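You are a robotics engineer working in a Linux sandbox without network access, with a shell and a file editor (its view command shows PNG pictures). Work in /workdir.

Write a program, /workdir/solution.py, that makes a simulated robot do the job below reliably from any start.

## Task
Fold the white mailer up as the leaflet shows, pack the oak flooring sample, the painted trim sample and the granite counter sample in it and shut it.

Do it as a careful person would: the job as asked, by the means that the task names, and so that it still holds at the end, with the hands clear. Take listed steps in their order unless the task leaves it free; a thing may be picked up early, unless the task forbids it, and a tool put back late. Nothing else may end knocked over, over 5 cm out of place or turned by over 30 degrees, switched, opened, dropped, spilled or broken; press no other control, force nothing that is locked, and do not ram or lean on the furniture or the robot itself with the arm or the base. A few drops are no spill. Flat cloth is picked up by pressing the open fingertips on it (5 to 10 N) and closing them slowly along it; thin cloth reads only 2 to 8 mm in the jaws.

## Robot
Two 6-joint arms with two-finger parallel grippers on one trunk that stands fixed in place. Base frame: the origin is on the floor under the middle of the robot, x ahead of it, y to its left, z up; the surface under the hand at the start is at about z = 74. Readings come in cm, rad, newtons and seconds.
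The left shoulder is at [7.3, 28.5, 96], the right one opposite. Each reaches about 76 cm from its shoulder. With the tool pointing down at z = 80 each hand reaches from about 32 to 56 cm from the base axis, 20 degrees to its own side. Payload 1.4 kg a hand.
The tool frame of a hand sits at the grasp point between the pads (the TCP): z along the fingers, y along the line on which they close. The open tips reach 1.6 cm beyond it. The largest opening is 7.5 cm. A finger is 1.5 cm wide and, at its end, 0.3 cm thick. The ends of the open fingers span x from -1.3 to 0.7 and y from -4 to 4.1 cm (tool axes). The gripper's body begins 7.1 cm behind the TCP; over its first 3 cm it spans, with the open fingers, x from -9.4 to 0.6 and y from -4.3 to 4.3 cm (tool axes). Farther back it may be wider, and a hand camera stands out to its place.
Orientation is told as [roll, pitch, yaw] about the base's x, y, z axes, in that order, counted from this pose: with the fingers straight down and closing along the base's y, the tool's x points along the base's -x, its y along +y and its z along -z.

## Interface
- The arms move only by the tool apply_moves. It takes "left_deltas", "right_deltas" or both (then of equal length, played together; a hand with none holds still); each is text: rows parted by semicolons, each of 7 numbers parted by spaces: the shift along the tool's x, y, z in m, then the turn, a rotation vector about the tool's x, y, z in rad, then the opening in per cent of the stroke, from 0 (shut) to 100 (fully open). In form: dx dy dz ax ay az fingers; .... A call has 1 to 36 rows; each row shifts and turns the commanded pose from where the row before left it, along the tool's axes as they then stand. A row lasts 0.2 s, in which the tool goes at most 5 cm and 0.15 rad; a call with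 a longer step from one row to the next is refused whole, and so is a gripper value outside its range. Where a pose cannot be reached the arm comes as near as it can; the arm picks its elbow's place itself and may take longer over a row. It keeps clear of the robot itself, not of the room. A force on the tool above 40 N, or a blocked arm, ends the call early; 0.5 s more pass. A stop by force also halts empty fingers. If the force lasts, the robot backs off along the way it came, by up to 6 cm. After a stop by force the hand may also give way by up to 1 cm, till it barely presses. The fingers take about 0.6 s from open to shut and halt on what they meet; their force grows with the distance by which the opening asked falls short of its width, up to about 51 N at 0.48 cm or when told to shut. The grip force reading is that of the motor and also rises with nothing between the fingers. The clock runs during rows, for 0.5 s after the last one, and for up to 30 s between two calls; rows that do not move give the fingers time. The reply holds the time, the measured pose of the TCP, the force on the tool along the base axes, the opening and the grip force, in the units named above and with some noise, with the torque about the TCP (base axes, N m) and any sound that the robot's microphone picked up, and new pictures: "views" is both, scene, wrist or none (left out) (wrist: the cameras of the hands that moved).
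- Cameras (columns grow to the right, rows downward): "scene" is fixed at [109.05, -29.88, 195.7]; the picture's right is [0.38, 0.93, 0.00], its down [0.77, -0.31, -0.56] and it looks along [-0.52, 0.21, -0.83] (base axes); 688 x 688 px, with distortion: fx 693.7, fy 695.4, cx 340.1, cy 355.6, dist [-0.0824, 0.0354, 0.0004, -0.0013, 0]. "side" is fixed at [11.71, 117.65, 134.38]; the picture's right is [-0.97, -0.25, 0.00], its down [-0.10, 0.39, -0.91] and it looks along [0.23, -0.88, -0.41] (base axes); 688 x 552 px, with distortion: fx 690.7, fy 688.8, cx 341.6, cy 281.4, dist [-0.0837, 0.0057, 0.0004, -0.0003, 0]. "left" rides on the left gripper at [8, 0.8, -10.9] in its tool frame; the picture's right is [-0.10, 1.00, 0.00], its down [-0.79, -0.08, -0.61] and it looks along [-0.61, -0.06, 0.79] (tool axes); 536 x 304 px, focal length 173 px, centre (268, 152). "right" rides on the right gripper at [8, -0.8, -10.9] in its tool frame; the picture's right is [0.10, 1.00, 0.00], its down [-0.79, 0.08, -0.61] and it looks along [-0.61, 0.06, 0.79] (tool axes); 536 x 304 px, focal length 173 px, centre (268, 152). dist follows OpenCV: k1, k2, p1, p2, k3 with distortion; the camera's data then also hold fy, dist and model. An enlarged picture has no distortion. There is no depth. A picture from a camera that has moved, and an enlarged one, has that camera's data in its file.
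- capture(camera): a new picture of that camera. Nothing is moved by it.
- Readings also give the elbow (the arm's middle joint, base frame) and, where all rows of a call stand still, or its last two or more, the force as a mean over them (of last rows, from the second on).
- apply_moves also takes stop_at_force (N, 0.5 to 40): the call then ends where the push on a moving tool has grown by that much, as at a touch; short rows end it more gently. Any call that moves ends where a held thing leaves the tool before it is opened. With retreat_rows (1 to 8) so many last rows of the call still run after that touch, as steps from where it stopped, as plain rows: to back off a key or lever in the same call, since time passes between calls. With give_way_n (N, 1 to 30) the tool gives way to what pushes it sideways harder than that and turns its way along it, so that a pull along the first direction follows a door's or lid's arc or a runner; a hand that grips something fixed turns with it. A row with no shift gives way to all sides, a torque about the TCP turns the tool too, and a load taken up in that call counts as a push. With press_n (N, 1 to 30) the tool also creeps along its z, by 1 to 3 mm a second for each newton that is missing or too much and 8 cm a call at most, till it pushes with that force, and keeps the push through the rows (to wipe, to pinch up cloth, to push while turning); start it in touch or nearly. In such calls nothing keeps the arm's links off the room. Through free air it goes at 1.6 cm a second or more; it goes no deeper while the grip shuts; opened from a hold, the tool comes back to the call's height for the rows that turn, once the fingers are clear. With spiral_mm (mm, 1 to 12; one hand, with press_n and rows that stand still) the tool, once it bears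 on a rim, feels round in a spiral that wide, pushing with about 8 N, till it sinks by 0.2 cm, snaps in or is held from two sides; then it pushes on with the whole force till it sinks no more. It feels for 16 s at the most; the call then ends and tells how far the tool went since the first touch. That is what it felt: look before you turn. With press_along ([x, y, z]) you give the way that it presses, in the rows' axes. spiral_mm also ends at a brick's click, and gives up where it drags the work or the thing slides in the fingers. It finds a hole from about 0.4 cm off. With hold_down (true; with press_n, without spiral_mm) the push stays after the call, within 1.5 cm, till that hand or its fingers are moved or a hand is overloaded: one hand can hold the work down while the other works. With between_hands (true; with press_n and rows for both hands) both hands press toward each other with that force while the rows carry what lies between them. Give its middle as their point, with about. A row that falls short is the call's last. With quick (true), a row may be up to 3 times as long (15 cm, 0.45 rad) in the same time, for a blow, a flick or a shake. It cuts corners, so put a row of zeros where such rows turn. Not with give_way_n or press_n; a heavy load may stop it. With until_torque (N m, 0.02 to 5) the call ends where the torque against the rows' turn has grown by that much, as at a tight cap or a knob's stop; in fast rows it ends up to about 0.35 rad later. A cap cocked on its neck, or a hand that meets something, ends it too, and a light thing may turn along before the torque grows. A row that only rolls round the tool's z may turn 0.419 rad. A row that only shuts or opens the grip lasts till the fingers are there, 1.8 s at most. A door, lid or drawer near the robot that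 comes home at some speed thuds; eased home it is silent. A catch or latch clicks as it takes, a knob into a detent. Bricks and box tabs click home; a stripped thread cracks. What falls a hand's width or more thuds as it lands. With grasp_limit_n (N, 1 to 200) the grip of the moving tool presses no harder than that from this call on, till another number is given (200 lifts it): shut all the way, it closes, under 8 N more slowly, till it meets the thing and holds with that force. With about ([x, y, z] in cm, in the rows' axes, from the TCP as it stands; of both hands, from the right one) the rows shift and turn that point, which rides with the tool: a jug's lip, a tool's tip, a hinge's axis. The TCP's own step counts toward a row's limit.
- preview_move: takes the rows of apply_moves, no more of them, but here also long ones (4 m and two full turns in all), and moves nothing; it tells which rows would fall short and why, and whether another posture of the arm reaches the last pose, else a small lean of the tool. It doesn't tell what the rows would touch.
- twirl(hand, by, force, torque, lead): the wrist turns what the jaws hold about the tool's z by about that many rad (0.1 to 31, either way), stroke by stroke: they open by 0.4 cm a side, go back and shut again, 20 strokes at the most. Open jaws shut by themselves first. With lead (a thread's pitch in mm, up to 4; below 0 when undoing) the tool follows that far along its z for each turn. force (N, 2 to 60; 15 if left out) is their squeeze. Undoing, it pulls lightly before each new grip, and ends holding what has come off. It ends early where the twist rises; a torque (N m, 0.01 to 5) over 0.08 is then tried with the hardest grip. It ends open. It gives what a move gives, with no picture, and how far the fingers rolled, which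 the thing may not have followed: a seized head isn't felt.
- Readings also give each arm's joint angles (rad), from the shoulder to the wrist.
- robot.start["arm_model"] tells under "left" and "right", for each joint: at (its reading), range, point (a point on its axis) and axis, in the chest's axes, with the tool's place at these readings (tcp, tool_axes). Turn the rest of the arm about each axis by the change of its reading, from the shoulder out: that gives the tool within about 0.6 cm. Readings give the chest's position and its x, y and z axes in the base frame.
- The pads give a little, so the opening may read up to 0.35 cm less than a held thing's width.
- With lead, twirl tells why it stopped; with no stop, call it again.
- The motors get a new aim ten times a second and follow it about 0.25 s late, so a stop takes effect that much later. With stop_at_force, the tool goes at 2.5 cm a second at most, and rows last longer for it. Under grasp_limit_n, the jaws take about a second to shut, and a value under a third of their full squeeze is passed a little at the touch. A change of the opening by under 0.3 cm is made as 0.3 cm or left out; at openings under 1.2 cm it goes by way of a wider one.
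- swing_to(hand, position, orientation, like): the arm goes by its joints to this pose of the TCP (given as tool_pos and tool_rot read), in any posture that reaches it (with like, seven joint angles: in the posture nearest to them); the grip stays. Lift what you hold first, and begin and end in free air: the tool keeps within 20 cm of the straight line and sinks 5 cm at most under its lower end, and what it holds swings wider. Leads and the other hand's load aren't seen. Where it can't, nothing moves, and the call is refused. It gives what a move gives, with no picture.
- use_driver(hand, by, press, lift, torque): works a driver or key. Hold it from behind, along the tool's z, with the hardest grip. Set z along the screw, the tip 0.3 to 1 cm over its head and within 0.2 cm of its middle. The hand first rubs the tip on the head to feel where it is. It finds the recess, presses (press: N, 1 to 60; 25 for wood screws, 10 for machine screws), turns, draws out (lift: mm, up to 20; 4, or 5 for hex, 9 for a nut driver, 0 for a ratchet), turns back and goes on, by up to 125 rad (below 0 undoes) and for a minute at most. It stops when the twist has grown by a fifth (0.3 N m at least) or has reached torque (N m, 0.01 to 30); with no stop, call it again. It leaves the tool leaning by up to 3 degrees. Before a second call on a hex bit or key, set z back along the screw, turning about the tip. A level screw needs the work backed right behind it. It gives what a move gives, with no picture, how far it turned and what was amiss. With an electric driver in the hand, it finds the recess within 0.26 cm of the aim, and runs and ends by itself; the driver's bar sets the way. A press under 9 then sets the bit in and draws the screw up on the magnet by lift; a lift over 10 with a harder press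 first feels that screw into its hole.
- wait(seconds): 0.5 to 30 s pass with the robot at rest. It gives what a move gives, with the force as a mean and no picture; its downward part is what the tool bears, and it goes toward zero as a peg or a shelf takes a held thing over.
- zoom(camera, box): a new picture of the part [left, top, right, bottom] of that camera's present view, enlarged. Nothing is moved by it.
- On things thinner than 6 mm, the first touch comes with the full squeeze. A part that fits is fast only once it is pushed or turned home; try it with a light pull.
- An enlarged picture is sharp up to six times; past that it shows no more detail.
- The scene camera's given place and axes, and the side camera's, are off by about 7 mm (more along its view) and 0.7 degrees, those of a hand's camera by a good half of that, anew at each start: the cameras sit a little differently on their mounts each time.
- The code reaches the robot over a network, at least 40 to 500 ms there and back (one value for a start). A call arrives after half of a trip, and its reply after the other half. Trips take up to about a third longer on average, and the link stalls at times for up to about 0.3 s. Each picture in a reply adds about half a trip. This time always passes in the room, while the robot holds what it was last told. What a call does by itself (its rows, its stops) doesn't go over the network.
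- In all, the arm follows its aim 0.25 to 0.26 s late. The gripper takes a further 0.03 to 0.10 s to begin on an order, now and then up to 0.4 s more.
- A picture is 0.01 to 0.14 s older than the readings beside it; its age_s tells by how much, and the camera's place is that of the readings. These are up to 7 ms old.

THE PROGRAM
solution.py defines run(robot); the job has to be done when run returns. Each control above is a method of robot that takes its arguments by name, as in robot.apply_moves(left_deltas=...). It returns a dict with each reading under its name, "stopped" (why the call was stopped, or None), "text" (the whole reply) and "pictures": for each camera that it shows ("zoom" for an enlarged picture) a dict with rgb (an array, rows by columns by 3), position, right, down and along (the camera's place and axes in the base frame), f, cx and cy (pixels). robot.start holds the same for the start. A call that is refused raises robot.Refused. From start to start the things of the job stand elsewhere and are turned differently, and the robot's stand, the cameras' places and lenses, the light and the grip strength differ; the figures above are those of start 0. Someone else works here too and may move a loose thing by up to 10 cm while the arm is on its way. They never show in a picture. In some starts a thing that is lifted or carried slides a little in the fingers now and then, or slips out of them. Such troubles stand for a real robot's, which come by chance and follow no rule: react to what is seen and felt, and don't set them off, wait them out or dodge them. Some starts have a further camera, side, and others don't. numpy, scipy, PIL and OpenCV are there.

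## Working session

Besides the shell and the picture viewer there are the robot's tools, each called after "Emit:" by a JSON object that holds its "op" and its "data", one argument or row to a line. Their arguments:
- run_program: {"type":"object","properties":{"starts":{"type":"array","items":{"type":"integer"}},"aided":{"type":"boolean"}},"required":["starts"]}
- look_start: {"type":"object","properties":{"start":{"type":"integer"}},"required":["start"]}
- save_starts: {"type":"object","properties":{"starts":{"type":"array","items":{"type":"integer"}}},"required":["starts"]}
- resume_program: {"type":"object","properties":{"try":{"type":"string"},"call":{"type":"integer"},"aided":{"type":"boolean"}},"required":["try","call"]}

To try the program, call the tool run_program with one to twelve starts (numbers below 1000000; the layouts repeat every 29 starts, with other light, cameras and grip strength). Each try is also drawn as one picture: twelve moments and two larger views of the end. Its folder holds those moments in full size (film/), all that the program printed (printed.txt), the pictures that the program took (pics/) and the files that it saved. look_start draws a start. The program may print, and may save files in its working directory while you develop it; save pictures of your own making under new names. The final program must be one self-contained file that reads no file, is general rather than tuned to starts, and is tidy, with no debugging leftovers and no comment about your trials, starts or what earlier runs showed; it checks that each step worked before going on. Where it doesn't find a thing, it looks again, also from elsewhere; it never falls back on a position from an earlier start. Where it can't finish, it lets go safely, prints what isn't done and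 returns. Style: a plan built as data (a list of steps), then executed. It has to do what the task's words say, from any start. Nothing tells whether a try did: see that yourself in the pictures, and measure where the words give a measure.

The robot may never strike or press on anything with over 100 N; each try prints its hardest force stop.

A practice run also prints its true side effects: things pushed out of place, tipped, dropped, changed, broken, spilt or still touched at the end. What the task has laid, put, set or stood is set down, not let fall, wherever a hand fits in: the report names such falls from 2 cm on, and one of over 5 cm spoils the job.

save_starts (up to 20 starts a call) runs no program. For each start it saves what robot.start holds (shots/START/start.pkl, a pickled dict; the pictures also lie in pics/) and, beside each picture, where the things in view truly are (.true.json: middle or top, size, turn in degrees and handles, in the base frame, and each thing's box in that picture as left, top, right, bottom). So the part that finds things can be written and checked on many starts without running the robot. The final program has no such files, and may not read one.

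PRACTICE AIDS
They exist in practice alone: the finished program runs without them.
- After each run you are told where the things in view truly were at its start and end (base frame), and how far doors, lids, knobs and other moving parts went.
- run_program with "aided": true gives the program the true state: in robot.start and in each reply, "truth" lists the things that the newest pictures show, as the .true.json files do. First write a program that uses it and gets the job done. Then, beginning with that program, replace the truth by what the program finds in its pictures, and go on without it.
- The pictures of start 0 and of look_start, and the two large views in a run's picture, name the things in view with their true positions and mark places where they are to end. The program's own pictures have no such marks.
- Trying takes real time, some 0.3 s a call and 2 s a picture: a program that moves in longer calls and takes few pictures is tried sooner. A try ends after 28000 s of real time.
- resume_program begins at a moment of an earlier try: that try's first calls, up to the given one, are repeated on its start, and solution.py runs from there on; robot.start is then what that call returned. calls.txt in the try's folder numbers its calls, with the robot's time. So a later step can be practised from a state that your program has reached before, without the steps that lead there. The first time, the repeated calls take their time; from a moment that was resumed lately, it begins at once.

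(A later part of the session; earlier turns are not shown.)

```bash
cd /workdir/dev; cat src/25_view.py src/30_eyes.py
```

```text
# ---------------------------------------------------------------- fitting the blank to pictures

# A state holds the mailer's place, its creases' angles, the errors of each arm's joint readings (degrees)
# and those of the fixed camera's axes (degrees) and place.
PLACE, ANGLES = slice(0, 3), slice(3, 19)
ERRORS = {LEFT: slice(19, 25), RIGHT: slice(25, 31), "scene": slice(31, 37)}
ENTRY = {name: ANGLES.start + number for number, name in enumerate(CREASES)}
STATE_SIZE = 37


def blank_labels():
    """A map of the flat blank, 20 cells to the cm, that holds each panel's number (255 beside it)."""
    labels = np.full((1200, 1200), 255, np.uint8)
    for number, panel in enumerate(PANELS.values()):
        cv2.fillPoly(labels, [np.int32(np.round(panel.outline[:, :2] * 20 + 600))], number)
    return labels


def label_at(points):
    cells = np.clip(np.round(points[..., :2] * 20 + 600), 0, 1199).astype(int)
    return LABELS[cells[..., 1], cells[..., 0]]


def lineage(name):
    return [] if name is None else [name] + lineage(PANELS[name].parent)


def rim_marks():
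    """Points along the panels' rims: place, outward direction, panel and whether they lie on its crease."""
    marks = []
    rims = [(number, panel.outline, 1) for number, panel in enumerate(PANELS.values())] + [(0, slot, -1) for slot in SLOTS]
    for number, outline, sense in rims:
        sense *= np.sign(cv2.contourArea(np.float32(outline[:, :2]), True))
        for start, end in zip(outline, np.roll(outline, -1, 0)):
            out, count = sense * cross(unit(end - start), Z), max(1, round(np.linalg.norm(end - start) / 0.7))
            for point in start + np.outer((np.arange(count) + 0.5) / count, end - start):
                beside = label_at(point + 0.12 * out)
                if beside in (255, number) or PARTS[beside] == PANELS[PARTS[number]].parent:
                    marks.append((point, out, number, beside < number))
    return [np.array(column) for column in zip(*marks)]


LABELS = blank_labels()
MARK_POINT, MARK_OUT, MARK_PANEL, MARK_CREASE = rim_marks()
MOVED_BY = np.array([[True] * 3 + [crease in lineage(name) for crease in CREASES] for name in PARTS])
HINGES, HINGE_AXES = (np.array([getattr(panel, part) for panel in PANELS.values()]) for part in ("hinge", "axis"))


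def apply(turns, vectors):
    return np.einsum("nij,nj->ni", turns, vectors)


def screws(points, axes):
    """The spin and the shift of the origin for one degree about each axis through its point."""
    return np.radians(np.hstack([axes, np.cross(points, axes)]))


def corners(*spans):
    return np.array(np.meshgrid(*spans)).reshape(3, -1).T


def arm_solids(arm, joints):
    """Clouds of points whose hulls cover an arm: those that its own camera sees, and the others."""
    position, turn, points, axes = arm.chain(joints)
    finger = np.vstack([corners((-0.6, 0.55), (0, 0.3), 1.6), corners((-9.4, 0.6), (0, 2.1), -4.5)]) + arm.gap / 2 * Y
    hand = [finger, finger * (1, -1, 1), corners((-9.4, 0.6), (-4.3, 4.3), (-7.8, -4.5)), corners((-9.4, -1.5), (-3, 3), (-20, -7.8))]
    load = [corners((-5.5, 5.5), (-2.8, 2.8), (-2.5, 5))] * arm.loaded
    mast = [corners((-2, 9), (-0.9, 0.9), (-12.7, -11.7)), corners((7.3, 10.2), (-2, 2), (-13.2, -10.3))]
    joints = [*points[:5], points[4] - 4.5 * axes[4]]
    links = [np.vstack([end + corners(*[(-3.2, 3.2)] * 3) for end in ends]) for ends in zip(joints, joints[1:])]
    return [position + part @ turn.T for part in hand + load], [position + part @ turn.T for part in mast] + links


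CELL = 0.5
GRID = np.dstack([*np.meshgrid(np.arange(0, 100, CELL), np.arange(-75, 75, CELL), indexing="ij"), np.full((200, 300), TABLE)])
Sight = namedtuple("Sight", "marks pixels normals steps slopes")
Sight.__doc__ = "The marks in view: their pixels, the edges' normals, the pixels in a step and the steps per unit of the state."


class View:
    """An undistorted picture and its camera, whose place is corrected by one part of the state."""

    def __init__(self, picture, position, axes, part, errors):
        self.rgb, self.f, self.centre = picture["rgb"], picture["f"], vec(picture["cx"], picture["cy"])
        self.position, self.axes, self.part, self.errors = position, axes, part, errors
        red, green, blue = cv2.split(np.log(cv2.GaussianBlur(np.float32(self.rgb), (0, 0), 0.7) + 12))
        self.features = np.dstack([blue - red, blue])
        self.colours = np.dstack([blue - red, green - 0.6 * red - 0.4 * blue, green])
        self.clear = np.ones(self.rgb.shape[:2], np.float32)

    def camera(self, state):
        spin, shift = np.split(state[self.part] @ self.errors, 2)
        return self.position + cross(spin, self.position) + shift, rotation(spin) @ self.axes

    def project(self, points, state):
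        """The points' pixels and depths."""
        position, axes = self.camera(state)
        local = (points - position) @ axes
        return local[..., :2] / np.maximum(local[..., 2:], 0.5) * self.f + self.centre, local[..., 2]

    def hide(self, solids, state, margin):
        """Leaves out the parts of the picture that the solids cover."""
        for solid in solids:
            pixels, depths = self.project(solid, state)
            if depths.max() > 1:
                hull = cv2.convexHull(np.int32(pixels))
                cv2.fillConvexPoly(self.clear, hull, 0)
                cv2.polylines(self.clear, [hull], True, 0, int(min(40, 3 + 2 * margin * self.f / np.abs(depths).mean())))

    def sample(self, image, pixels):
        """The image's values at a table of pixels; zero beside it."""
        if not pixels.size:
            return np.zeros(pixels.shape[:2] + image.shape[2:])
        return cv2.remap(image, np.float32(pixels), None, cv2.INTER_LINEAR)

    def table(self, state, height):
        """The table's cells at a height: their blueness, greenness and brightness beside the wood's, and their weights."""
        pixels, depths = self.project(GRID + height * Z, state)
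        colours, shown = self.sample(self.colours, pixels), (self.sample(self.clear, pixels) > 0.99) & (depths > 3)
        near = colours[shown & (np.abs(GRID[..., 0] - 42) < 20) & (np.abs(GRID[..., 1]) < 55)]
        if len(near) < 200:
            return colours, np.zeros(shown.shape)
        near = near[near[:, 2] > np.median(near[:, 2]) - 0.5]
        wood = np.median(near[near[:, 0] < np.percentile(near[:, 0], 25) + 0.15], 0)
        distances = np.linalg.norm(GRID - self.position, axis=2)
        return colours - wood, shown * np.minimum(8, self.f / distances * (self.position[2] - TABLE) / distances)

    def sight(self, state, chosen):
        """Works out where the chosen marks should show, on the card's face toward the camera."""
        turns, shifts = panel_frames(state[PLACE], state[ANGLES])
        position, axes = self.camera(state)
        bends = np.r_[0, state[ANGLES]][MARK_PANEL] * MARK_CREASE
        marks = np.flatnonzero(chosen & (~MARK_CREASE | (np.abs(bends) > 25)))
        panels, eyes = MARK_PANEL[marks], np.einsum("nji,nj->ni", turns, position - shifts)
        face = np.sign(eyes[panels, 2:] - CARD / 2) * CARD / 2
        flat = MARK_POINT[marks] + face * (Z - MARK_OUT[marks] * np.clip(bends[marks, None] / 90, -1, 1))
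        points, outs = apply(turns[panels], flat) + shifts[panels], apply(turns[panels], MARK_OUT[marks])
        pixels, depths = self.project(points, state)

        local = np.einsum("nji,nmj->nmi", turns, points - shifts[:, None])
        drop = eyes[:, None, 2] - local[..., 2]
        share = (eyes[:, None, 2] - CARD / 2) / np.where(drop == 0, 1e-9, drop)
        pierced = label_at(eyes[:, None] + share[..., None] * (local - eyes[:, None])) == np.arange(len(PARTS))[:, None]
        covered = (pierced & (share > 0) & ((1 - share) * depths > 0.4)).any(0)

        across = np.cross(points - position, np.cross(turns[panels, :, 2], outs))
        across *= np.sign(np.sum(across * outs, 1, keepdims=True))
        length = np.linalg.norm(across @ axes[:, :2], axis=1, keepdims=True) + 1e-9
        steps = np.maximum(1, 0.09 * self.f / np.maximum(depths, 1))
        pull = across / length * (self.f / np.maximum(depths, 1) / steps)[:, None]
        wrench = np.hstack([np.cross(points, pull), pull])
        motions = screws(apply(turns, HINGES) + shifts, apply(turns, HINGE_AXES))
        slopes = np.zeros((len(marks), STATE_SIZE))
        slopes[:, :ANGLES.stop] = np.hstack([pull[:, :2], wrench @ motions.T]) * MOVED_BY[panels]
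        slopes[:, self.part] = -wrench @ self.errors.T
        shown = ~covered & (depths > 2) & (length[:, 0] > 0.25 * depths) & (self.sample(self.clear, pixels[None])[0] > 0.99)
        return Sight(*(part[shown] for part in (marks, pixels, across @ axes[:, :2] / length, steps, slopes)))

    def edges(self, sight, span):
        """How much each step along the marks' normals, out to the span, looks like the card's rim (0 to 1)."""
        normals = (sight.normals * sight.steps[:, None])[:, None]
        line = sight.pixels[:, None] + np.arange(-span - 1, span + 2)[:, None] * normals
        one, two = (self.sample(self.features, line + way * normals[..., ::-1] * (1, -1)) for way in (1.5, -1.5))
        drop, skew = (one + two)[:, :-2] / 2 - (one + two)[:, 2:] / 2, np.abs(one - two)[:, 1:-1]
        rise = np.where(MARK_CREASE[sight.marks, None, None], (0.7, 1), (0, 0.5))
        strength = np.maximum(0, np.maximum(drop, -rise * drop) - 0.8 * skew) @ (1.5, 1)
        clear = self.sample(self.clear, line) > 0.99
        return np.tanh(strength / 0.4) * (clear[:, :-2] & clear[:, 2:])


def peaks(edges):
    """The steps of each row's strongest edges, and their strengths."""
    before, here, after = edges[:, :-2], edges[:, 1:-1], edges[:, 2:]
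    strengths = here * ((here > before) & (here >= after))
    steps = np.arange(here.shape[1]) - here.shape[1] // 2 + (after - before) / np.maximum(1e-3, 4 * here - 2 * (before + after))
    best = np.argsort(-strengths, axis=1)[:, :5]
    return np.take_along_axis(steps, best, 1), np.take_along_axis(strengths, best, 1)


CLUTTER, TRUST = 0.12, 0.3
DICE = np.random.default_rng(0).normal(size=(40, STATE_SIZE)) * np.linspace(0, 1.6, 40)[:, None]


def refine(views, state, mean, covariance, chosen, tries=1):
    """Moves the state to where the marks best meet the pictures' edges; gives it with its new covariance.

    With several tries, starts scattered like the covariance are each drawn to edges ever nearer, and the best one wins.
    """
    sights = [view.sight(state, chosen) for view in views]
    found = [peaks(view.edges(sight, 36 if tries > 1 else 10)) for view, sight in zip(views, sights)]
    slopes, steps, strengths = (np.vstack(part) for part in ([sight.slopes for sight in sights], *zip(*found)))
    prior, spread = np.linalg.inv(covariance), np.sum(slopes @ covariance * slopes, 1)
    shifts = DICE[:tries] @ np.linalg.cholesky(covariance).T
    for haze in (0.2, 0.1, 0.04, 0.015, 0.005, 0, 0) if tries > 1 else (0.01, 0, 0):
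        blur = 1.2 + np.minimum(haze * spread, 60)
        misses = steps - (shifts @ slopes.T)[..., None]
        fits = strengths * np.exp(-misses ** 2 / (2 * blur[:, None]))
        weights = TRUST * fits / ((CLUTTER + fits.sum(2)) * blur)[..., None]
        information = prior + (slopes.T * weights.sum(2)[:, None]) @ slopes
        wanted = np.sum(weights * steps, 2) @ slopes + prior @ (mean - state)
        shifts = np.linalg.solve(information, wanted[..., None])[..., 0]
    strays = state + shifts - mean
    best = np.argmax(TRUST * np.log(CLUTTER + fits.sum(2)).sum(1) - np.sum(strays @ prior * strays, 1) / 2)
    return state + shifts[best], np.linalg.inv(information[best])


def support(views, state, chosen):
    """The chosen marks in view, and how well each is met by an edge (0 to 1)."""
    sights = [view.sight(state, chosen) for view in views]
    return (np.concatenate([sight.marks for sight in sights]),
            np.concatenate([(view.edges(sight, 2) * (0.5, 0.9, 1, 0.9, 0.5)).max(1) for view, sight in zip(views, sights)]))


def merit(met):
    return TRUST * np.log((CLUTTER + met) / 0.3).sum()


def scan(views, state, crease, spread, chosen):
    """The state with one crease at the angle that the pictures bear out best; a wall's top shares the inner wall's bend."""
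    way = np.mean([np.eye(STATE_SIZE)[ENTRY[name]] for name in (crease, crease.replace("inner wall", "wall top"))], 0)
    return state + way * max(np.arange(-3.2 * spread, 3.2 * spread, 3.5),
                             key=lambda change: merit(support(views, state + change * way, chosen)[1]) - (change / spread) ** 2 / 2)


# ---------------------------------------------------------------- finding things on the table

Sample = namedtuple("Sample", "length width colour")
THICKNESS = 1.6
SAMPLES = {"oak flooring sample": Sample(10, 5.4, "oak"), "painted trim sample": Sample(9, 5.4, "sage"),
           "granite counter sample": Sample(7.6, 5, "grey")}
COLOURS = {"wood": ((0, 0, 0), (0.11, 0.03, 0.5)), "grey": ((0.42, 0, 0), (0.14, 0.045, 0.6)),
           "oak": ((-0.08, -0.075, -0.5), (0.25, 0.03, 0.4)), "sage": ((0.47, 0.12, 0), (0.14, 0.05, 0.5))}


def likeness(colours, kind):
    mean, spread = COLOURS[kind]
    return np.exp(-np.sum(((colours - mean) / spread) ** 2, 2) / 2)


def placed(points, place):
    return np.asarray(points)[..., :2] @ about(Z, place[2])[:2, :2].T + place[:2]


def sample_outline(name):
    return vec((1, 1), (-1, 1), (-1, -1), (1, -1)) * SAMPLES[name][:2] / 2


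def footprint(outlines, margin=0.0, origin=GRID[0, 0, :2], shape=GRID.shape[:2]):
    """The table's cells that the outlines, grown by the margin, cover."""
    cells = np.zeros(shape, np.uint8)
    for outline in outlines:
        cv2.fillPoly(cells, [np.int32(np.round((outline[:, 1::-1] - origin[::-1]) / CELL * 16))], 1, shift=4)
    return cv2.distanceTransform(1 - cells, cv2.DIST_L2, 5) * CELL <= margin


def matches(evidence, outlines):
    """For each cell: how well a patch of these outlines round it, with a clear rim, agrees with the evidence (-1 to 1)."""
    half = int(min(45, np.abs(np.vstack(outlines)).max()) / CELL) + 6
    body, grown = (footprint(outlines, margin, vec(-half, -half) * CELL, (2 * half + 1,) * 2) for margin in (0, 2))
    rim = grown & ~body
    return cv2.filter2D(np.float32(evidence), -1, np.float32(body / body.sum() - rim / rim.sum()) / 2, borderType=cv2.BORDER_CONSTANT)


def best_place(scores, turns, near, radius):
    """The place and score of the peak in the maps, one for each turn, within a radius of a point."""
    scores = np.array(scores) * (np.linalg.norm(GRID[..., :2] - near[:2], axis=2) < radius)
    top = np.unravel_index(scores.argmax(), scores.shape)
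    close = np.argwhere(scores >= scores[top] - 0.025)
    close = close[np.abs(close[:, 1:] - top[1:]).max(1) < 4]
    turn = turns[top[0]] + wrapped(turns[close[:, 0]] - turns[top[0]], 180).mean()
    return vec(*GRID[close[:, 1], close[:, 2], :2].mean(0), turn), scores[top]


def shadow(state, camera):
    """The panels' outlines as a camera sees them against the table, from the mailer's place."""
    outlines = [panel.outline @ turn.T + shift for panel, turn, shift in zip(PANELS.values(), *panel_frames(state[PLACE], state[ANGLES]))]
    return [(camera + (points - camera) * (camera[2] - TABLE) / np.maximum(2, camera[2] - points[:, 2:]))[:, :2] - state[:2]
            for points in outlines]


def camera_axes(picture):
    return Rotation.from_matrix(np.column_stack([picture[axis] for axis in ("right", "down", "along")])).as_matrix()


def mount_error(picture, position, axes, gap):
    """How far a hand's camera sits off its given place in the tool's axes, by the open fingertips; None if they don't show."""
    centre, equations = vec(picture["cx"], picture["cy"]), []
    for finger in SIDES:
        tip = (vec(0.55, finger * (gap / 2 + 0.17), 1.6) - position) @ axes
        left, top = np.round(tip[:2] / tip[2] * picture["f"] + centre).astype(int) - 14
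        patch = cv2.resize(np.float32(picture["rgb"][top:top + 29, left:left + 29, 0]), None, fx=4, fy=4, interpolation=cv2.INTER_CUBIC)
        dark, light = np.percentile(patch, (4, 70))
        blobs = cv2.connectedComponents(np.uint8(patch < (dark + light) / 2))[1]
        rows, columns = np.nonzero(blobs == np.bincount(blobs[-1], blobs[-1] > 0).argmax())
        if light < 2 * dark or rows.min() == 0:
            return None
        u, v = (vec(columns[rows < rows.min() + 6].mean(), rows.min() + 4) / 4 - 0.375 + (left, top) - centre) / picture["f"]
        equations += [(1, 0, -u, tip[0] - u * tip[2]), (0, 1, -v, tip[1] - v * tip[2])]
    error, misfit = np.linalg.lstsq(np.array(equations)[:, :3], np.array(equations)[:, 3], rcond=None)[:2]
    return axes @ error if misfit[0] < 0.02 else None


Fit = namedtuple("Fit", "merit share state covariance doubts")
Fit.__doc__ = "A fit's merit, the share of the cut edges that it meets, its result and the creases whose panels it misses."


class Eyes:
    """Keeps track of the mailer, the samples, the free table and the errors of the arms' readings."""

    JOINT_ERROR = vec(0.5, 0.5, 0.6, 1.2, 1.1, 1.6)
    DRIFT = np.r_[1.2, 1.2, 4, np.full(len(CREASES), 2), np.tile(0.4 * JOINT_ERROR, 2), np.full(6, 0.02)]

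    def __init__(self, rig):
        self.rig, self.views, self.tables, self.samples = rig, [], [], {}
        self.state = np.r_[38, np.zeros(STATE_SIZE - 1)]
        self.covariance = np.diag(np.r_[self.DRIFT[PLACE], np.ones(len(CREASES)), np.tile(self.JOINT_ERROR, 2), [0.7] * 5, 1.5] ** 2)
        self.scene = rig.robot.start["pictures"]["scene"]
        self.mounts, self.mount_errors = {}, {side: [] for side in SIDES}
        for side, arm in rig.arms.items():
            picture, (position, turn) = rig.robot.start["pictures"][arm.name], arm.reading
            self.mounts[side] = (picture["position"] - position) @ turn, turn.T @ camera_axes(picture)
            self.hand_view(side, picture)

    @property
    def place(self):
        return self.state[PLACE].copy()

    def angle(self, crease, side=None):
        return self.state[ENTRY[sided(side, crease)]]

    def rolled(self, side):
        return sum(self.angle(crease, side) for crease in ("outer wall", "wall top", "inner wall")) > 200

    def inner_rise(self, side):
        """How steeply an inner wall's edge stands off the flat side's last crease."""
        turn, shift = (frames[PARTS.index(sided(side, "inner wall"))] for frames in panel_frames(np.zeros(3), self.state[ANGLES]))
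        _, y, z = turn @ vec(0, side * 23.8, 0) + shift
        return np.degrees(np.arctan2(z - TABLE, side * y - 16.9))

    def rims(self):
        """Points along all the mailer's edges."""
        turns, shifts = panel_frames(self.place, self.state[ANGLES])
        return apply(turns[MARK_PANEL], MARK_POINT) + shifts[MARK_PANEL]

    def hand_view(self, side, picture):
        arm, (position, axes), errors = self.rig.arms[side], self.mounts[side], self.mount_errors[side]
        error = mount_error(picture, position, axes, arm.gap) if arm.gap > 7 else None
        errors += [] if error is None else [error]
        shift = camera_axes(picture) @ axes.T @ np.median(errors or [np.zeros(3)], 0)
        return View(picture, picture["position"] + shift, camera_axes(picture), ERRORS[side], screws(*arm.chain(arm.joints)[2:]))

    def scene_view(self, middle, radius):
        """The fixed camera's view of a ball."""
        scene, axes = self.scene, camera_axes(self.scene)
        local = (middle - scene["position"]) @ axes
        box = np.r_[local[:2] - radius, local[:2] + radius] / local[2] * scene["f"] + (scene["cx"], scene["cy"]) * 2
        box = np.clip(box, (0, 0, 60, 60), np.tile(scene["rgb"].shape[1::-1], 2) - (60, 60, 0, 0))
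        picture = self.rig.robot.zoom(camera="scene", box=[int(edge) for edge in box])["pictures"]["zoom"]
        errors = np.vstack([screws(np.tile(scene["position"], (3, 1)), axes.T), np.hstack([np.zeros((3, 3)), axes.T])])
        return View(picture, scene["position"], axes, ERRORS["scene"], errors)

    def shoot(self, middle, radius):
        self.views = [self.hand_view(side, self.rig.robot.capture(camera=NAME[side])["pictures"][NAME[side]]) for side in SIDES]
        self.views.append(self.scene_view(middle, radius))
        self.hide_arms()

    def hide_arms(self):
        for side, arm in self.rig.arms.items():
            hand, rest = arm_solids(arm, arm.joints + np.radians(self.state[ERRORS[side]]))
            for view in self.views:
                if view.part == ERRORS[side]:
                    view.hide(hand, self.state, 0.3)
                else:
                    view.hide(hand + rest, self.state, 0.8)

    def outside(self):
        """The marks that no rolled side has swallowed."""
        return ~np.isin(MARK_PANEL, [PARTS.index(sided(side, name)) for side in SIDES if self.rolled(side)
                                     for name in ("floor", "front ear", "back ear", "inner wall")])

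    def fit(self, mean, covariance, singly=False):
        """Fits the steady panels to the views, all at once or singly, then tries the loose creases' angles, then fits all."""
        def steady(creases):
            return self.outside() & ~MOVED_BY[:, [ENTRY[crease] for crease in creases]].any(1)[MARK_PANEL]

        spreads = np.sqrt(np.diag(covariance))
        loose = [crease for crease in CREASES if spreads[ENTRY[crease]] > 12 and "top" not in crease]
        state, narrowed = mean, covariance
        for views in [[view] for view in self.views[::-1]] if singly else [self.views]:
            state, narrowed = refine(views, state, state, narrowed, steady(loose), len(DICE))
        state = refine(self.views, state, mean, covariance, steady(loose))[0]
        for number, crease in enumerate(loose):
            chosen = steady(loose[number + 1:]) & MOVED_BY[MARK_PANEL, ENTRY[crease]]
            state = scan(self.views, state, crease, spreads[ENTRY[crease]], chosen)
        for _ in range(3):
            state, narrowed = refine(self.views, state, mean, covariance, self.outside())
        marks, met = support(self.views, state, self.outside())
        cut = ~MARK_CREASE[marks]
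        seen, missed = (np.bincount(MARK_PANEL[marks], weights, len(PARTS)) for weights in (cut, cut & (met < 0.2)))
        return Fit(merit(met), 1 - (missed.sum() + 10) / (seen.sum() + 10), state, narrowed, (missed > 0.5 * seen + 4)[1:])

    def search(self, radius, turns):
        """The mailer's place by its white patch on the table, in the views from well above it."""
        turns, scores = np.arange(-turns, turns + 1, 5), 0
        height = self.rims()[:, 2].max() - TABLE
        for view in self.views:
            if view.position[2] - TABLE > min(45, 15 + 2 * height):
                colours, weights = view.table(self.state, CARD)
                evidence = (likeness(colours, "grey") - likeness(colours, "wood")) * (weights > 0.5)
                scores += np.array([matches(evidence, shadow(self.state + turn * np.eye(STATE_SIZE)[2], view.position)) for turn in turns])
        return best_place(scores, self.place[2] + turns, self.place, radius)[0]

    def expect(self, crease, angle, spread):
        """Notes that a crease has been worked: about where it should stand, give or take the spread."""
        entry = ENTRY[crease]
        self.covariance[entry] = self.covariance[:, entry] = 0
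        self.state[entry], self.covariance[entry, entry] = angle, spread ** 2

    def expect_at(self, place):
        """Notes where the mailer should have got to; the further it has gone, the less sure that is."""
        self.covariance[PLACE, PLACE] += np.diag(((place - self.place) / 4) ** 2)
        self.state[PLACE] = place

    def update(self, radius, turns):
        """Fits the mailer to the views, near its last place or else anywhere within the radius; tells whether it shows."""
        def best(*fits):
            return max(fits, key=lambda fit: fit.merit)

        def at(place):
            return np.r_[place, self.state[PLACE.stop:]]

        covariance = self.covariance + np.diag(self.DRIFT ** 2)
        fit = best(self.fit(self.state, covariance), self.fit(self.state, covariance, True))
        if fit.share < 0.75:
            places = [self.search(radius, turns), fit.state[PLACE], *(self.place + vec((3, 0, 0), (-3, 0, 0), (0, 3, 0), (0, -3, 0)))]
            fit = best(fit, *(self.fit(at(place), covariance, True) for place in places))
        if fit.doubts.any():
            covariance[ANGLES, ANGLES] += np.diag(fit.doubts * 22 ** 2)
            again = self.fit(at(fit.state[PLACE]), covariance)
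            fit = best(fit, again._replace(merit=again.merit - 3))
        return self.accept(fit)

    def accept(self, fit):
        if fit.share > 0.55:
            self.state, self.covariance = fit.state, fit.covariance
            for side, arm in self.rig.arms.items():
                arm.offset = np.radians(self.state[ERRORS[side]])
        return fit.share > 0.55

    def look(self, sample=None, around=13):
        """Looks at the mailer, and at the table round a sample as well."""
        middle, radius = vec(*placed((5, 0), self.place), TABLE + 5), 30
        if sample:
            beyond = vec(*self.samples[sample][:2], TABLE) - middle
            more = max(0, np.linalg.norm(beyond) + around + 1 - radius) / 2
            middle, radius = middle + more * unit(beyond), radius + more
        self.shoot(middle, radius)
        return self.update(15, 30)

    def survey(self):
        """Looks over the whole table, and keeps the views for finding things on it."""
        self.shoot(vec(45, 0, TABLE), 65)
        seen = self.update(100, 180)
        self.tables += [(view, self.state.copy()) for view in self.views]
        return seen

    def outline(self, name):
        return placed(sample_outline(name), self.samples[name])

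    def find(self, name, tables, near, radius):
        """Notes a sample's place on the table beside the mailer, if the views show it within the radius."""
        total = weight = 0
        for view, state in tables:
            colours, weights = view.table(state, 0.65 * THICKNESS)
            own, wood = likeness(colours, SAMPLES[name].colour), likeness(colours, "wood")
            taken = footprint([outline + state[:2] for outline in shadow(state, view.position)]) & (likeness(colours, "grey") > own / 2)
            for other in self.samples.keys() - {name}:
                taken |= footprint([self.outline(other)], 1) & (likeness(colours, SAMPLES[other].colour) > own / 2)
            total, weight = total + weights ** 2 * np.where(taken, -1, (own - wood) / (own + wood + 0.1)), weight + weights ** 2
        turns = np.arange(0, 180, 5)
        scores = [matches(total / (weight + 0.2), [placed(sample_outline(name), (0, 0, turn))]) for turn in turns]
        place, score = best_place(scores, turns, near, radius)
        if score > 0.4:
            self.samples[name] = place
        return score > 0.4

    def find_again(self, name, radius):
        return self.find(name, [(view, self.state) for view in self.views], self.samples[name], radius)

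    def free_table(self):
        """The cells where some view shows bare wood, the mailer or a sample."""
        free = footprint([placed(panel.outline, self.place) for panel in PANELS.values()] + list(map(self.outline, self.samples)), 2)
        for view, state in self.tables:
            colours, weights = view.table(state, 0)
            free |= (likeness(colours, "wood") > 0.4) & (weights > 0.7)
        return cv2.medianBlur(np.uint8(free), 7) > 0
```

```bash
cd /workdir/dev; cat src/40_hands.py src/45_samples.py
```

```text
# ---------------------------------------------------------------- moves in the mailer's frame

def tool(heading=0, lean=0, bank=0):
    """A turn of the left tool: about the vertical, then fingers forward, then fingers toward its right."""
    return about(Z, heading) @ about(Y, -lean) @ about(X, -bank) @ DOWN


def moved(key, start, end):
    """The key as it lies once the mailer has gone from one place to another."""
    turn = about(Z, end[2] - start[2])
    return key._replace(position=vec(*end[:2], 0) + turn @ (key.position - vec(*start[:2], 0)), turn=turn @ key.turn)


def apart(place, other):
    return np.linalg.norm((place - other) * (1, 1, 0.25))


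BEAM = corners(13, np.arange(-38, 39, 1.5), (85, 88.5, 92))
HAND_BOXES = np.array([((-2.5, -1, -0.4), (0.6, 1, 1.6)), ((-5, -1.5, -2.5), (0.6, 1.5, -0.4)),
                       ((-9.4, -2.1, -5.6), (0.6, 2.1, -3.5)), ((-9.4, -4.3, -7.8), (0.6, 4.3, -5.6)),
                       ((-8, -3.2, -27), (-1.2, 3.2, -7.8)), ((-2, -1.8, -13), (9.8, 1.8, -10.6))])


def clearance(key, points):
    """How near the hand at a key comes to any of the points."""
    local = ((points - key.position) @ key.turn)[:, None]
    low, high = (HAND_BOXES[:, end] + way * key.gap / 2 * np.outer(np.arange(6) < 3, Y) for end, way in ((0, -1), (1, 1)))
    return np.linalg.norm(np.maximum(0, np.maximum(low - local, local - high)), axis=2).min(initial=99)


BASE = np.zeros(3)
LOOKOUTS = (((35, 36, 25), 0, 10), ((30, 14, 24), 0, 0), ((26, 42, 24), 30, 0), ((36, 22, 26), 0, 22))
LETTING_GO = {"front wall": (3, (0, 3, 6)), "back ear": (3, (-1, 0, 6)), "side": (3, (-2, 0, 8)),
              "lid": (3, (0, 11, 3)), "wing": (5, (0, 11, 2))}


class Hands:
    """The moves that the steps are made of."""

    def __init__(self, robot):
        self.rig = Rig(robot)
        self.arms, self.eyes = self.rig.arms, Eyes(self.rig)
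        self.holds, self.attempt = {}, 0

    def frame(self, side, place=None):
        """The matrix and origin that take the mailer's frame, mirrored for the right side, to the base."""
        x, y, heading = self.eyes.place if place is None else place
        return about(Z, heading) @ np.diag([1, side, 1]), vec(x, y, TABLE)

    def key(self, side, at, turn, gap=0, finger=0, push=(0, 0, 0), pace=3, place=None):
        """The key with the fingertips' middle (or the pad of finger +1 or -1) at a point."""
        axes, origin = self.frame(side, place)
        position = origin + axes @ (vec(*at) - turn @ (FINGERTIP + finger * gap / 2 * Y))
        return Key(position, axes @ turn @ np.diag([1, side, 1]), gap, axes @ vec(*push), pace)

    def tip(self, side, finger=0):
        """Where the fingertips have got to."""
        arm, (axes, origin) = self.arms[side], self.frame(side)
        position, turn = arm.pose()
        return axes.T @ (position + turn @ (FINGERTIP + side * finger * arm.gap / 2 * Y) - origin)

    def ease(self, side, *keys):
        """The least room that the keys leave to the joints' limits and the robot's beam; below 0 where there is none."""
        return min(min(10 * self.arms[side].solve(key.position, key.turn)[1] - 0.7, clearance(key, BEAM) - 4.3) for key in keys)

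    def expect(self, side, **creases):
        for name, (angle, spread) in creases.items():
            self.eyes.expect(sided(side, name.replace("_", " ")), angle, spread)

    def look(self, side=None, **creases):
        """Looks, with the creases just worked at about (angle, spread). A mailer that is held can't have gone astray."""
        self.expect(side, **creases)
        require(self.eyes.look() or self.holds, "the mailer is not to be seen")

    def move(self, side, *keys, **options):
        self.rig.move({side: keys}, **options)

    def route(self, side, key, height):
        """Keys that go up to the height, swing over and come down to the key."""
        arm = self.arms[side]
        start, end = (k._replace(position=vec(*k.position[:2], max(k.position[2], TABLE + height + 1.6)),
                                 push=np.zeros(3), pace=4) for k in (arm.key, key))
        return [arm.key._replace(push=np.zeros(3))] * 2 * bool(arm.key.push.any()) + [start] + arm.swing(start, end) + [key]

    def travel(self, keys, height=9):
        """Brings the hands to keys in free air."""
        self.release(*keys)
        paths = {side: self.route(side, key, height) for side, key in keys.items()}
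        if len(paths) == 2:
            shifts = [key.position[1] - self.arms[side].key.position[1] for side, key in keys.items()]
            behind = RIGHT if sum(shifts) > 0 else LEFT
            paths[behind] = [self.arms[behind].key] * int(min(6, abs(sum(shifts)) / 4)) + paths[behind]
        self.rig.move(paths)
        for side in keys:
            self.rig.settle(side)

    def reach(self, keys, height=9):
        """Travels to keys by the mailer and looks; follows it if it has been moved meanwhile."""
        before = self.eyes.place
        self.travel(keys, height)
        self.look()
        if apart(before, self.eyes.place) > 2:
            self.travel({side: moved(key, before, self.eyes.place) for side, key in keys.items()}, height)
            self.look()

    def rest_key(self, side):
        x, y, _ = self.eyes.place
        return self.key(side, (-11, 37, 16), tool(-10, 10), FULL_GAP, place=(max(x, 38), y, 0))

    def rest(self, height):
        self.travel({side: self.rest_key(side) for side in SIDES}, height)

    def survey(self, *names):
        """Looks over the table from one place after another for the mailer and these samples; gives those not found."""
        self.eyes.tables = []
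        for number, (at, heading, lean) in enumerate(LOOKOUTS):
            self.travel({side: self.key(side, at, tool(heading, lean), FULL_GAP, place=BASE) for side in SIDES})
            missing = [] if self.eyes.survey() else ["mailer"]
            if number:
                missing += [name for name in names if not self.eyes.find(name, self.eyes.tables, vec(40, 0), 100)]
                if not missing:
                    break
        return missing

    def locate(self, *names):
        missing = self.survey(*names)
        require(not missing, "no sight of the " + " and the ".join(missing))

    def let_go(self, side, gap, away):
        """Eases off where the hand stands, opens it and takes it away."""
        arm = self.arms[side]
        key = Key(*arm.pose(), arm.key.gap, np.zeros(3), 3)
        self.move(side, key, key._replace(gap=gap), key._replace(gap=gap), key._replace(gap=gap, position=key.position + away))

    def release(self, *sides):
        for side in sides:
            if side in self.holds:
                gap, away = LETTING_GO[self.holds.pop(side)]
                self.let_go(side, gap, self.frame(side)[0] @ away)

    def holding(self, side, part):
        return self.holds.get(side) == part and self.arms[side].gap > 0.12

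    def note_hold(self, side, part, least, most):
        require(least < self.arms[side].gap < most, "the %s is not in the jaws" % part)
        self.holds[side] = part

    def carry(self, sides, place):
        """Takes the mailer to a place with the hands that grip it."""
        start = self.eyes.place
        self.rig.move({side: [moved(self.arms[side].key, start, on)._replace(push=-3 * Z, pace=1.2)
                              for on in np.linspace(start, place, 5)[1:]] for side in sides})
        self.eyes.expect_at(place)
        self.look()

    def press_keys(self, side, at, turn, force):
        """The keys above a point of the flat card, on it and pressing on it."""
        return (self.key(side, (*at, 2.5), turn), self.key(side, (*at, 0), turn, pace=1.3),
                self.key(side, (*at, CARD), turn, push=-force * Z))

    def arrive(self, side, key, height=9, hold=((4, 6), tool(-10, 5, 15), 20)):
        """Brings one hand to a key in free air, and the other down on the blank's floor unless it is there already."""
        other, (above, _, pressing) = self.arms[-side].key, self.press_keys(-side, *hold)
        if other.push.any() and np.linalg.norm(other.position - pressing.position) < 1.2:
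            self.reach({side: key}, height)
        else:
            before = self.eyes.place
            self.reach({side: key, -side: above}, height)
            require(apart(before, self.eyes.place) < 2.5, "the blank has been moved")
            self.move(-side, *self.press_keys(-side, *hold)[1:])

    def lift_edge(self, side, hinge, width):
        """Presses a pad against a side flap's edge and swings it upright, while the other hand holds the blank.

        A short first stroke leaves the edge a little off the table, where the pad gets a sure purchase on it.
        """
        def key(at, **more):
            return self.key(side, at, turn, 5.5, 1, **more)

        def preload():
            return [key(edge, push=-share * press * Y - 3.5 * Z, pace=0.8) for share in (0, 0.5, 1)]

        def swung(angle, load=1):
            ray, onward = vec(0, cos(angle), sin(angle)), vec(0, -sin(angle), cos(angle))
            push = np.interp(angle, (0, 10), (-1, 1.5)) * onward - np.interp(angle, (20, 60), (press, 3)) * ray
            return key(edge - width * Y + np.interp(angle, (70, 105), (width, width - 1)) * ray, push=load * push, pace=5)

        edge, press, turn = vec(*hinge, 0) + width * Y, 7.5, tool(0, 0, (11, 8, 14, 11, 6, 17)[self.attempt % 6])
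        self.arrive(side, key(edge + 1.4 * Y + 2.6 * Z))
        self.move(side, key(edge + 1.4 * Y - 0.2 * Z, pace=1.4), key(edge + 1.4 * Y, push=-3 * Z), *preload())
        edge = self.tip(side, 1) - max(0, (self.tip(side, 1) - edge)[1] - 0.3) * Y
        self.move(side, *map(swung, (0, 5, 10, 16, 22)), swung(22, 0), key(edge + Y + Z), key(edge + Y),
                  key(edge + Y, push=-3 * Z), *preload(), *map(swung, (0, 7, 16, 32, 46, 61, 75, 90, 90, 90, 90)),
                  swung(90, 0), key(edge - width * Y + vec(0, 1.5, 14), pace=2))

    def crease(self, side, hinge, flat, normal, radius, turn, start, end, dwell, force, overlap=0):
        """Keys that push a flap round its hinge with the shut fingers, keep it there and let it come back.

        While the flap is too low for the tips to get under it, its edge lies `overlap` up the fingers.
        """
        def key(angle, push, pace=1.4):
            ray, onward = cos(angle) * flat + sin(angle) * normal, cos(angle) * normal - sin(angle) * flat
            at = hinge + radius * ray - 0.6 * onward
            if overlap and turn[:, 2] @ onward < 0:
                at = at + overlap * (ray + turn[:, 2])
            return self.key(side, at, turn, push=push * onward, pace=pace)

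        keys = [key(angle, force) for angle in np.linspace(start, end, 2 + int((end - start) / 20))]
        return keys + keys[-1:] * round(dwell / 0.2) + [key(end - 20, 0), key(end - 40, 0)]


# ---------------------------------------------------------------- room to work in, and the samples

Grip = namedtuple("Grip", "side place lean bank", defaults=[0])
Grip.__doc__ = """A hand across a sample; the place is that of a mailer whose floor the sample would lie on, lengthwise.

The hand leans along the sample, and banks away from the lid.
"""
PACKING_LEANS, ALL_LEANS = (25, 32, 40), (12, 0, 25, 32, 40, -8, -16)


def rim_points(name, place):
    """Points round a sample at a place."""
    outline = placed(sample_outline(name), place)
    return np.vstack(np.linspace(outline, np.roll(outline, 1, 0), 5, endpoint=False))


def seen_from(place, points):
    return (points - place[:2]) @ about(Z, place[2])[:2, :2]


def cells_at(cells, points):
    rows, columns = (np.clip(np.round((points[..., n] - GRID[0, 0, n]) / CELL), 0, cells.shape[n] - 1).astype(int) for n in (0, 1))
    return cells[rows, columns]


def room_in(cells):
    """For each cell, the distance to the nearest one that is not free; below 0 within those."""
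    inside, outside = (cv2.distanceTransform(np.uint8(part), cv2.DIST_L2, 5) for part in (cells, ~cells))
    return CELL * (inside - outside)


def way(start, end, count):
    """Places from one to another that keep a blank's far end back as long as they can."""
    places, shares = np.linspace(start, end, count), np.linspace(0, 1, count)
    places[:, 0] = start[0] + (end[0] - start[0]) * (shares ** 2 if end[0] > start[0] else 1 - (1 - shares) ** 2)
    return places


class Tidier(Hands):
    """Chooses where to work, and handles the samples."""

    def __init__(self, robot):
        super().__init__(robot)
        self.table = self.work = self.bench = None
        self.way_back, self.over_box = [], False

    def choose_places(self):
        """Finds the things, and a place for the folding where both arms reach well and the blank lies on bare table."""
        def cost(place):
            return (np.maximum(0, 1 - cells_at(room, placed(rim, place))).sum() / 2
                    + abs(place[0] - 36.5) + abs(place[1]) / 2 + abs(place[2]) / 2)

        self.locate(*SAMPLES)
        self.table = self.eyes.free_table()
        room, rim = room_in(self.table), MARK_POINT[MARK_POINT[:, 0] > -7]
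        self.work = min(corners(np.arange(34.5, 41.1, 0.5), np.arange(-14, 15), (-8, -4, 0, 4, 8)), key=cost)
        self.bench = vec(max(38, self.work[0] + 1), self.work[1] / 2, 0)

    def needed_room(self):
        """The cells that the blank passes over, and those beside it that the hands need."""
        beside = vec((-13, 27), (11, 27), (11, -27), (-13, -27))
        return (footprint([placed(panel.outline, place) for panel in PANELS.values()
                           for place in (*way(self.eyes.place, self.work, 6), self.bench)], 1.5)
                | footprint([placed(beside, place) for place in (self.work, self.bench)])
                | (np.abs(GRID[..., 1] - self.bench[1]) < 20))

    def bare_table(self, name):
        """The cells that are free for a sample."""
        return self.table & ~footprint([self.eyes.outline(other) for other in self.eyes.samples if other != name], 1)

    def grip_key(self, grip, height, gap=FULL_GAP, **more):
        at = (grip.bank / 10, 0, 0.25 + 0.55 * abs(sin(grip.lean)) + 2.7 * sin(grip.bank) + height)
        return self.key(grip.side, at, about(Y, -grip.bank) @ tool(-90, grip.lean), gap, place=grip.place, **more)

    def grip_ease(self, name, grip):
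        others = [np.c_[rim_points(other, place), np.full(20, TABLE + THICKNESS)]
                  for other, place in self.eyes.samples.items() if other != name]
        rims, low = self.eyes.rims(), self.grip_key(grip, 0)
        return min(self.ease(grip.side, low, self.grip_key(grip, 6)), clearance(low, rims[rims[:, 2] > TABLE + 1.2]) - 1.5,
                   *(clearance(low, points) - 0.4 for points in others))

    def best_grip(self, name, place, leans):
        """The easiest grip on a sample at a place, with the first of the leans that leaves room enough; or None."""
        side = LEFT if place[1] > self.bench[1] else RIGHT
        grips = [Grip(side, vec(*place[:2], wrapped(place[2] + turn - 90 * side) + 90 * side), lean)
                 for lean in leans for turn in (90, -90)]
        eases = [min(1, self.grip_ease(name, grip)) for grip in grips]
        return grips[np.argmax(eases)] if max(eases) > 0 else None

    def parking(self, name, grip, keep_out):
        """The grip with which to put a sample down, near by, where it is out of the way and easy to pack."""
        arm, room = self.arms[grip.side], room_in(self.bare_table(name) & ~keep_out)
        places = corners(np.arange(28, 58, 1.5), grip.side * np.arange(22, 58, 1.5), np.arange(-30, 151, 30) * grip.side)
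        rooms = np.array([cells_at(room, placed(rim_points(name, (0, 0, 90)), place)).min() for place in places])
        costs = (np.linalg.norm(places[:, :2] - grip.place[:2], axis=1) + np.abs(places[:, 2] - grip.place[2]) / 20
                 + 12 * np.maximum(0, 2.5 - rooms) + np.maximum(0, np.linalg.norm(places[:, :2] - arm.base[:2], axis=1) - 44))
        for place in places[np.argsort(costs)[:300]]:
            goal = grip._replace(place=place)
            if self.grip_ease(name, goal) > 0.3 and self.best_grip(name, place + (0, 0, 90), PACKING_LEANS[:1]):
                return goal
        raise Trouble("there is no room for the " + name)

    def find_sample(self, name, around=13):
        """Looks for a sample where it should be, or else all over the table; tells whether the first look found it."""
        self.eyes.look(name, around)
        found = self.eyes.find_again(name, around)
        if not found:
            self.locate(name)
        return found

    def travel_over_table(self, side, key):
        """Takes one hand to a key beside the mailer, round its standing parts."""
        if self.eyes.rims()[:, 2].max() > TABLE + 9:
            self.rest(10)
        self.travel({side: key}, 7)

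    def approach(self, name, side, key):
        """Brings a hand to a key over a sample; tells whether that still lies where it was seen."""
        before = self.eyes.samples[name]
        self.travel_over_table(side, key)
        if not self.find_sample(name):
            self.travel_over_table(side, key)
        shift = self.eyes.samples[name] - before
        return np.linalg.norm((*shift[:2], wrapped(shift[2], 180) / 8)) < 2.5

    def hover(self, name, *choices):
        """Brings a hand over a sample, with one of the first choice of leans that allows a grip; gives the grip or None."""
        def choose():
            return next(filter(None, (self.best_grip(name, self.eyes.samples[name], leans) for leans in choices)), None)

        for _ in range(4):
            grip = choose()
            if grip is None:
                return None
            if self.approach(name, grip.side, self.grip_key(grip, 6)):
                place = self.eyes.samples[name]
                return grip._replace(place=vec(*place[:2], grip.place[2] + wrapped(place[2] + 90 - grip.place[2], 180)))
        raise Trouble("the %s does not stay where it is seen" % name)

    def grasp(self, name, grip):
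        self.move(grip.side, self.grip_key(grip, 3), self.grip_key(grip, 0, pace=1.2), *[self.grip_key(grip, 0, 0)] * 3, grasp_limit_n=60)
        self.check_load(name, grip.side)
        self.way_back = [(grip.side, self.arms[grip.side].key)]

    def check_load(self, name, side):
        require(abs(self.arms[side].gap - SAMPLES[name].width) < 0.7, "the %s is not in the jaws" % name)

    def convey(self, name, side, *keys):
        self.move(side, *keys, carrying=True)
        self.check_load(name, side)
        self.way_back += [(side, key) for key in keys]

    def skim(self, grip, goal):
        """Keys that take a sample to above another place, just high enough to clear the others."""
        count = 2 + int(apart(grip.place, goal.place) / 3)
        return [self.grip_key(grip, 2.3, 0, pace=1.2),
                *(self.grip_key(grip._replace(place=place), 2.3, 0) for place in np.linspace(grip.place, goal.place, count))]

    def set_down(self, name, grip, height, gap):
        """Lowers the sample till it bears on what is at that height, and opens the jaws."""
        low = self.grip_key(grip, height, 0, pace=0.6)
        self.convey(name, grip.side, self.grip_key(grip, height + 1, 0, pace=1.8))
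        for force in (3, 6):
            self.convey(name, grip.side, low, low._replace(push=-force * Z))
            rest = (self.arms[grip.side].pose()[0] - low.position)[2]
            if rest < 0.5:
                break
        require(height + rest < 4.8, "the %s does not go down" % name)
        self.way_back = []
        self.move(grip.side, *[self.grip_key(grip, height + max(0, rest), gap)] * 4)

    def put_back(self):
        """Takes a sample that is still in the jaws back to where it came from."""
        keys, self.way_back = self.way_back, []
        if keys and self.arms[keys[0][0]].gap > 4:
            self.move(keys[0][0], *(key._replace(pace=1.5) for _, key in keys[::-1]))
            self.over_box = False

    def drag(self, name):
        """Draws a far sample within reach with the fingertips pressed on it, a little beyond its middle."""
        def key(at, height, force=(0, 0, 0), **more):
            heading = np.degrees(np.arctan2(*(at - base)[::-1]))
            return self.key(side, (0.9, 0, THICKNESS + 0.4 + height), turn, place=(*at, heading), **more)._replace(push=vec(*force))

        def cost(goal):
            room = cells_at(rooms, rim_points(name, place) + np.linspace(0, goal - place[:2], 8)[2:, None]).min()
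            return (np.linalg.norm(goal - place[:2]) + 8 * max(0, 2 - room) + 3 * abs(np.linalg.norm(goal - base) - 44)
                    + 2 * max(0, 27 - side * (goal[1] - self.bench[1])))

        place = self.eyes.samples[name]
        side = LEFT if place[1] > self.bench[1] else RIGHT
        base = self.arms[side].base[:2]
        distance = np.linalg.norm(place[:2] - base)
        turn = tool(0, 52) @ about(Z, 80) if distance > (67.5, 62)[self.attempt % 2] else tool(0, np.interp(distance, (45, 64), (25, 48)))
        require(self.ease(side, key(place[:2], 0)) > -0.5, "the %s is out of reach" % name)
        if not self.approach(name, side, key(place[:2], 6, gap=FULL_GAP)):
            return
        place = self.eyes.samples[name]
        rooms = room_in(self.bare_table(name) & ~footprint([placed(panel.outline, self.eyes.place) for panel in PANELS.values()]))
        start, goal = place[:2], min(corners(np.arange(30, 58, 1.5), side * np.arange(10, 58, 1.5), 0)[:, :2], key=cost)
        pull = 2.5 * unit(vec(*goal - start, 0))
        self.move(side, key(start, 1.5), key(start, -0.2, pace=0.8), *(key(start, 0, -force * Z) for force in (2, 4, 6, 8, 10)),
                  *(key(start + (goal - start) * share ** 2, 0, pull - 10 * Z, pace=1.2) for share in np.linspace(0.1, 1, 10)),
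                  key(goal, 0), key(goal, 0), key(goal, 3), key(goal, 6, gap=FULL_GAP))
        self.eyes.samples[name] = vec(*(start + goal) / 2, place[2])
        self.find_sample(name, 5 + np.linalg.norm(goal - start) / 2)
        require(apart(self.eyes.samples[name], place) > 2, "the %s does not follow the finger" % name)

    def shift(self, name, keep_out):
        """Brings a sample nearer, or parks it outside of some cells."""
        grip = self.hover(name, ALL_LEANS)
        if grip is None:
            return self.drag(name)
        goal = self.parking(name, grip, keep_out)
        self.grasp(name, grip)
        self.convey(name, grip.side, *self.skim(grip, goal))
        self.set_down(name, goal, 0, FULL_GAP)
        self.move(grip.side, self.grip_key(goal, 6, pace=2))
        self.eyes.samples[name] = goal.place + (0, 0, 90)
        self.find_sample(name)

    def make_room(self):
        """Parks the samples that lie in the way, the nearest first, and those that would be hard to pack."""
        keep_out = self.needed_room()
        for _ in range(9):
            awkward = [name for name, place in self.eyes.samples.items()
                       if cells_at(keep_out, rim_points(name, place)).any() or not self.best_grip(name, place, PACKING_LEANS)]
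            if not awkward:
                return
            self.shift(min(awkward, key=lambda name: self.eyes.samples[name][0]), keep_out)
        raise Trouble("the %s is still in the way" % awkward[0])
```

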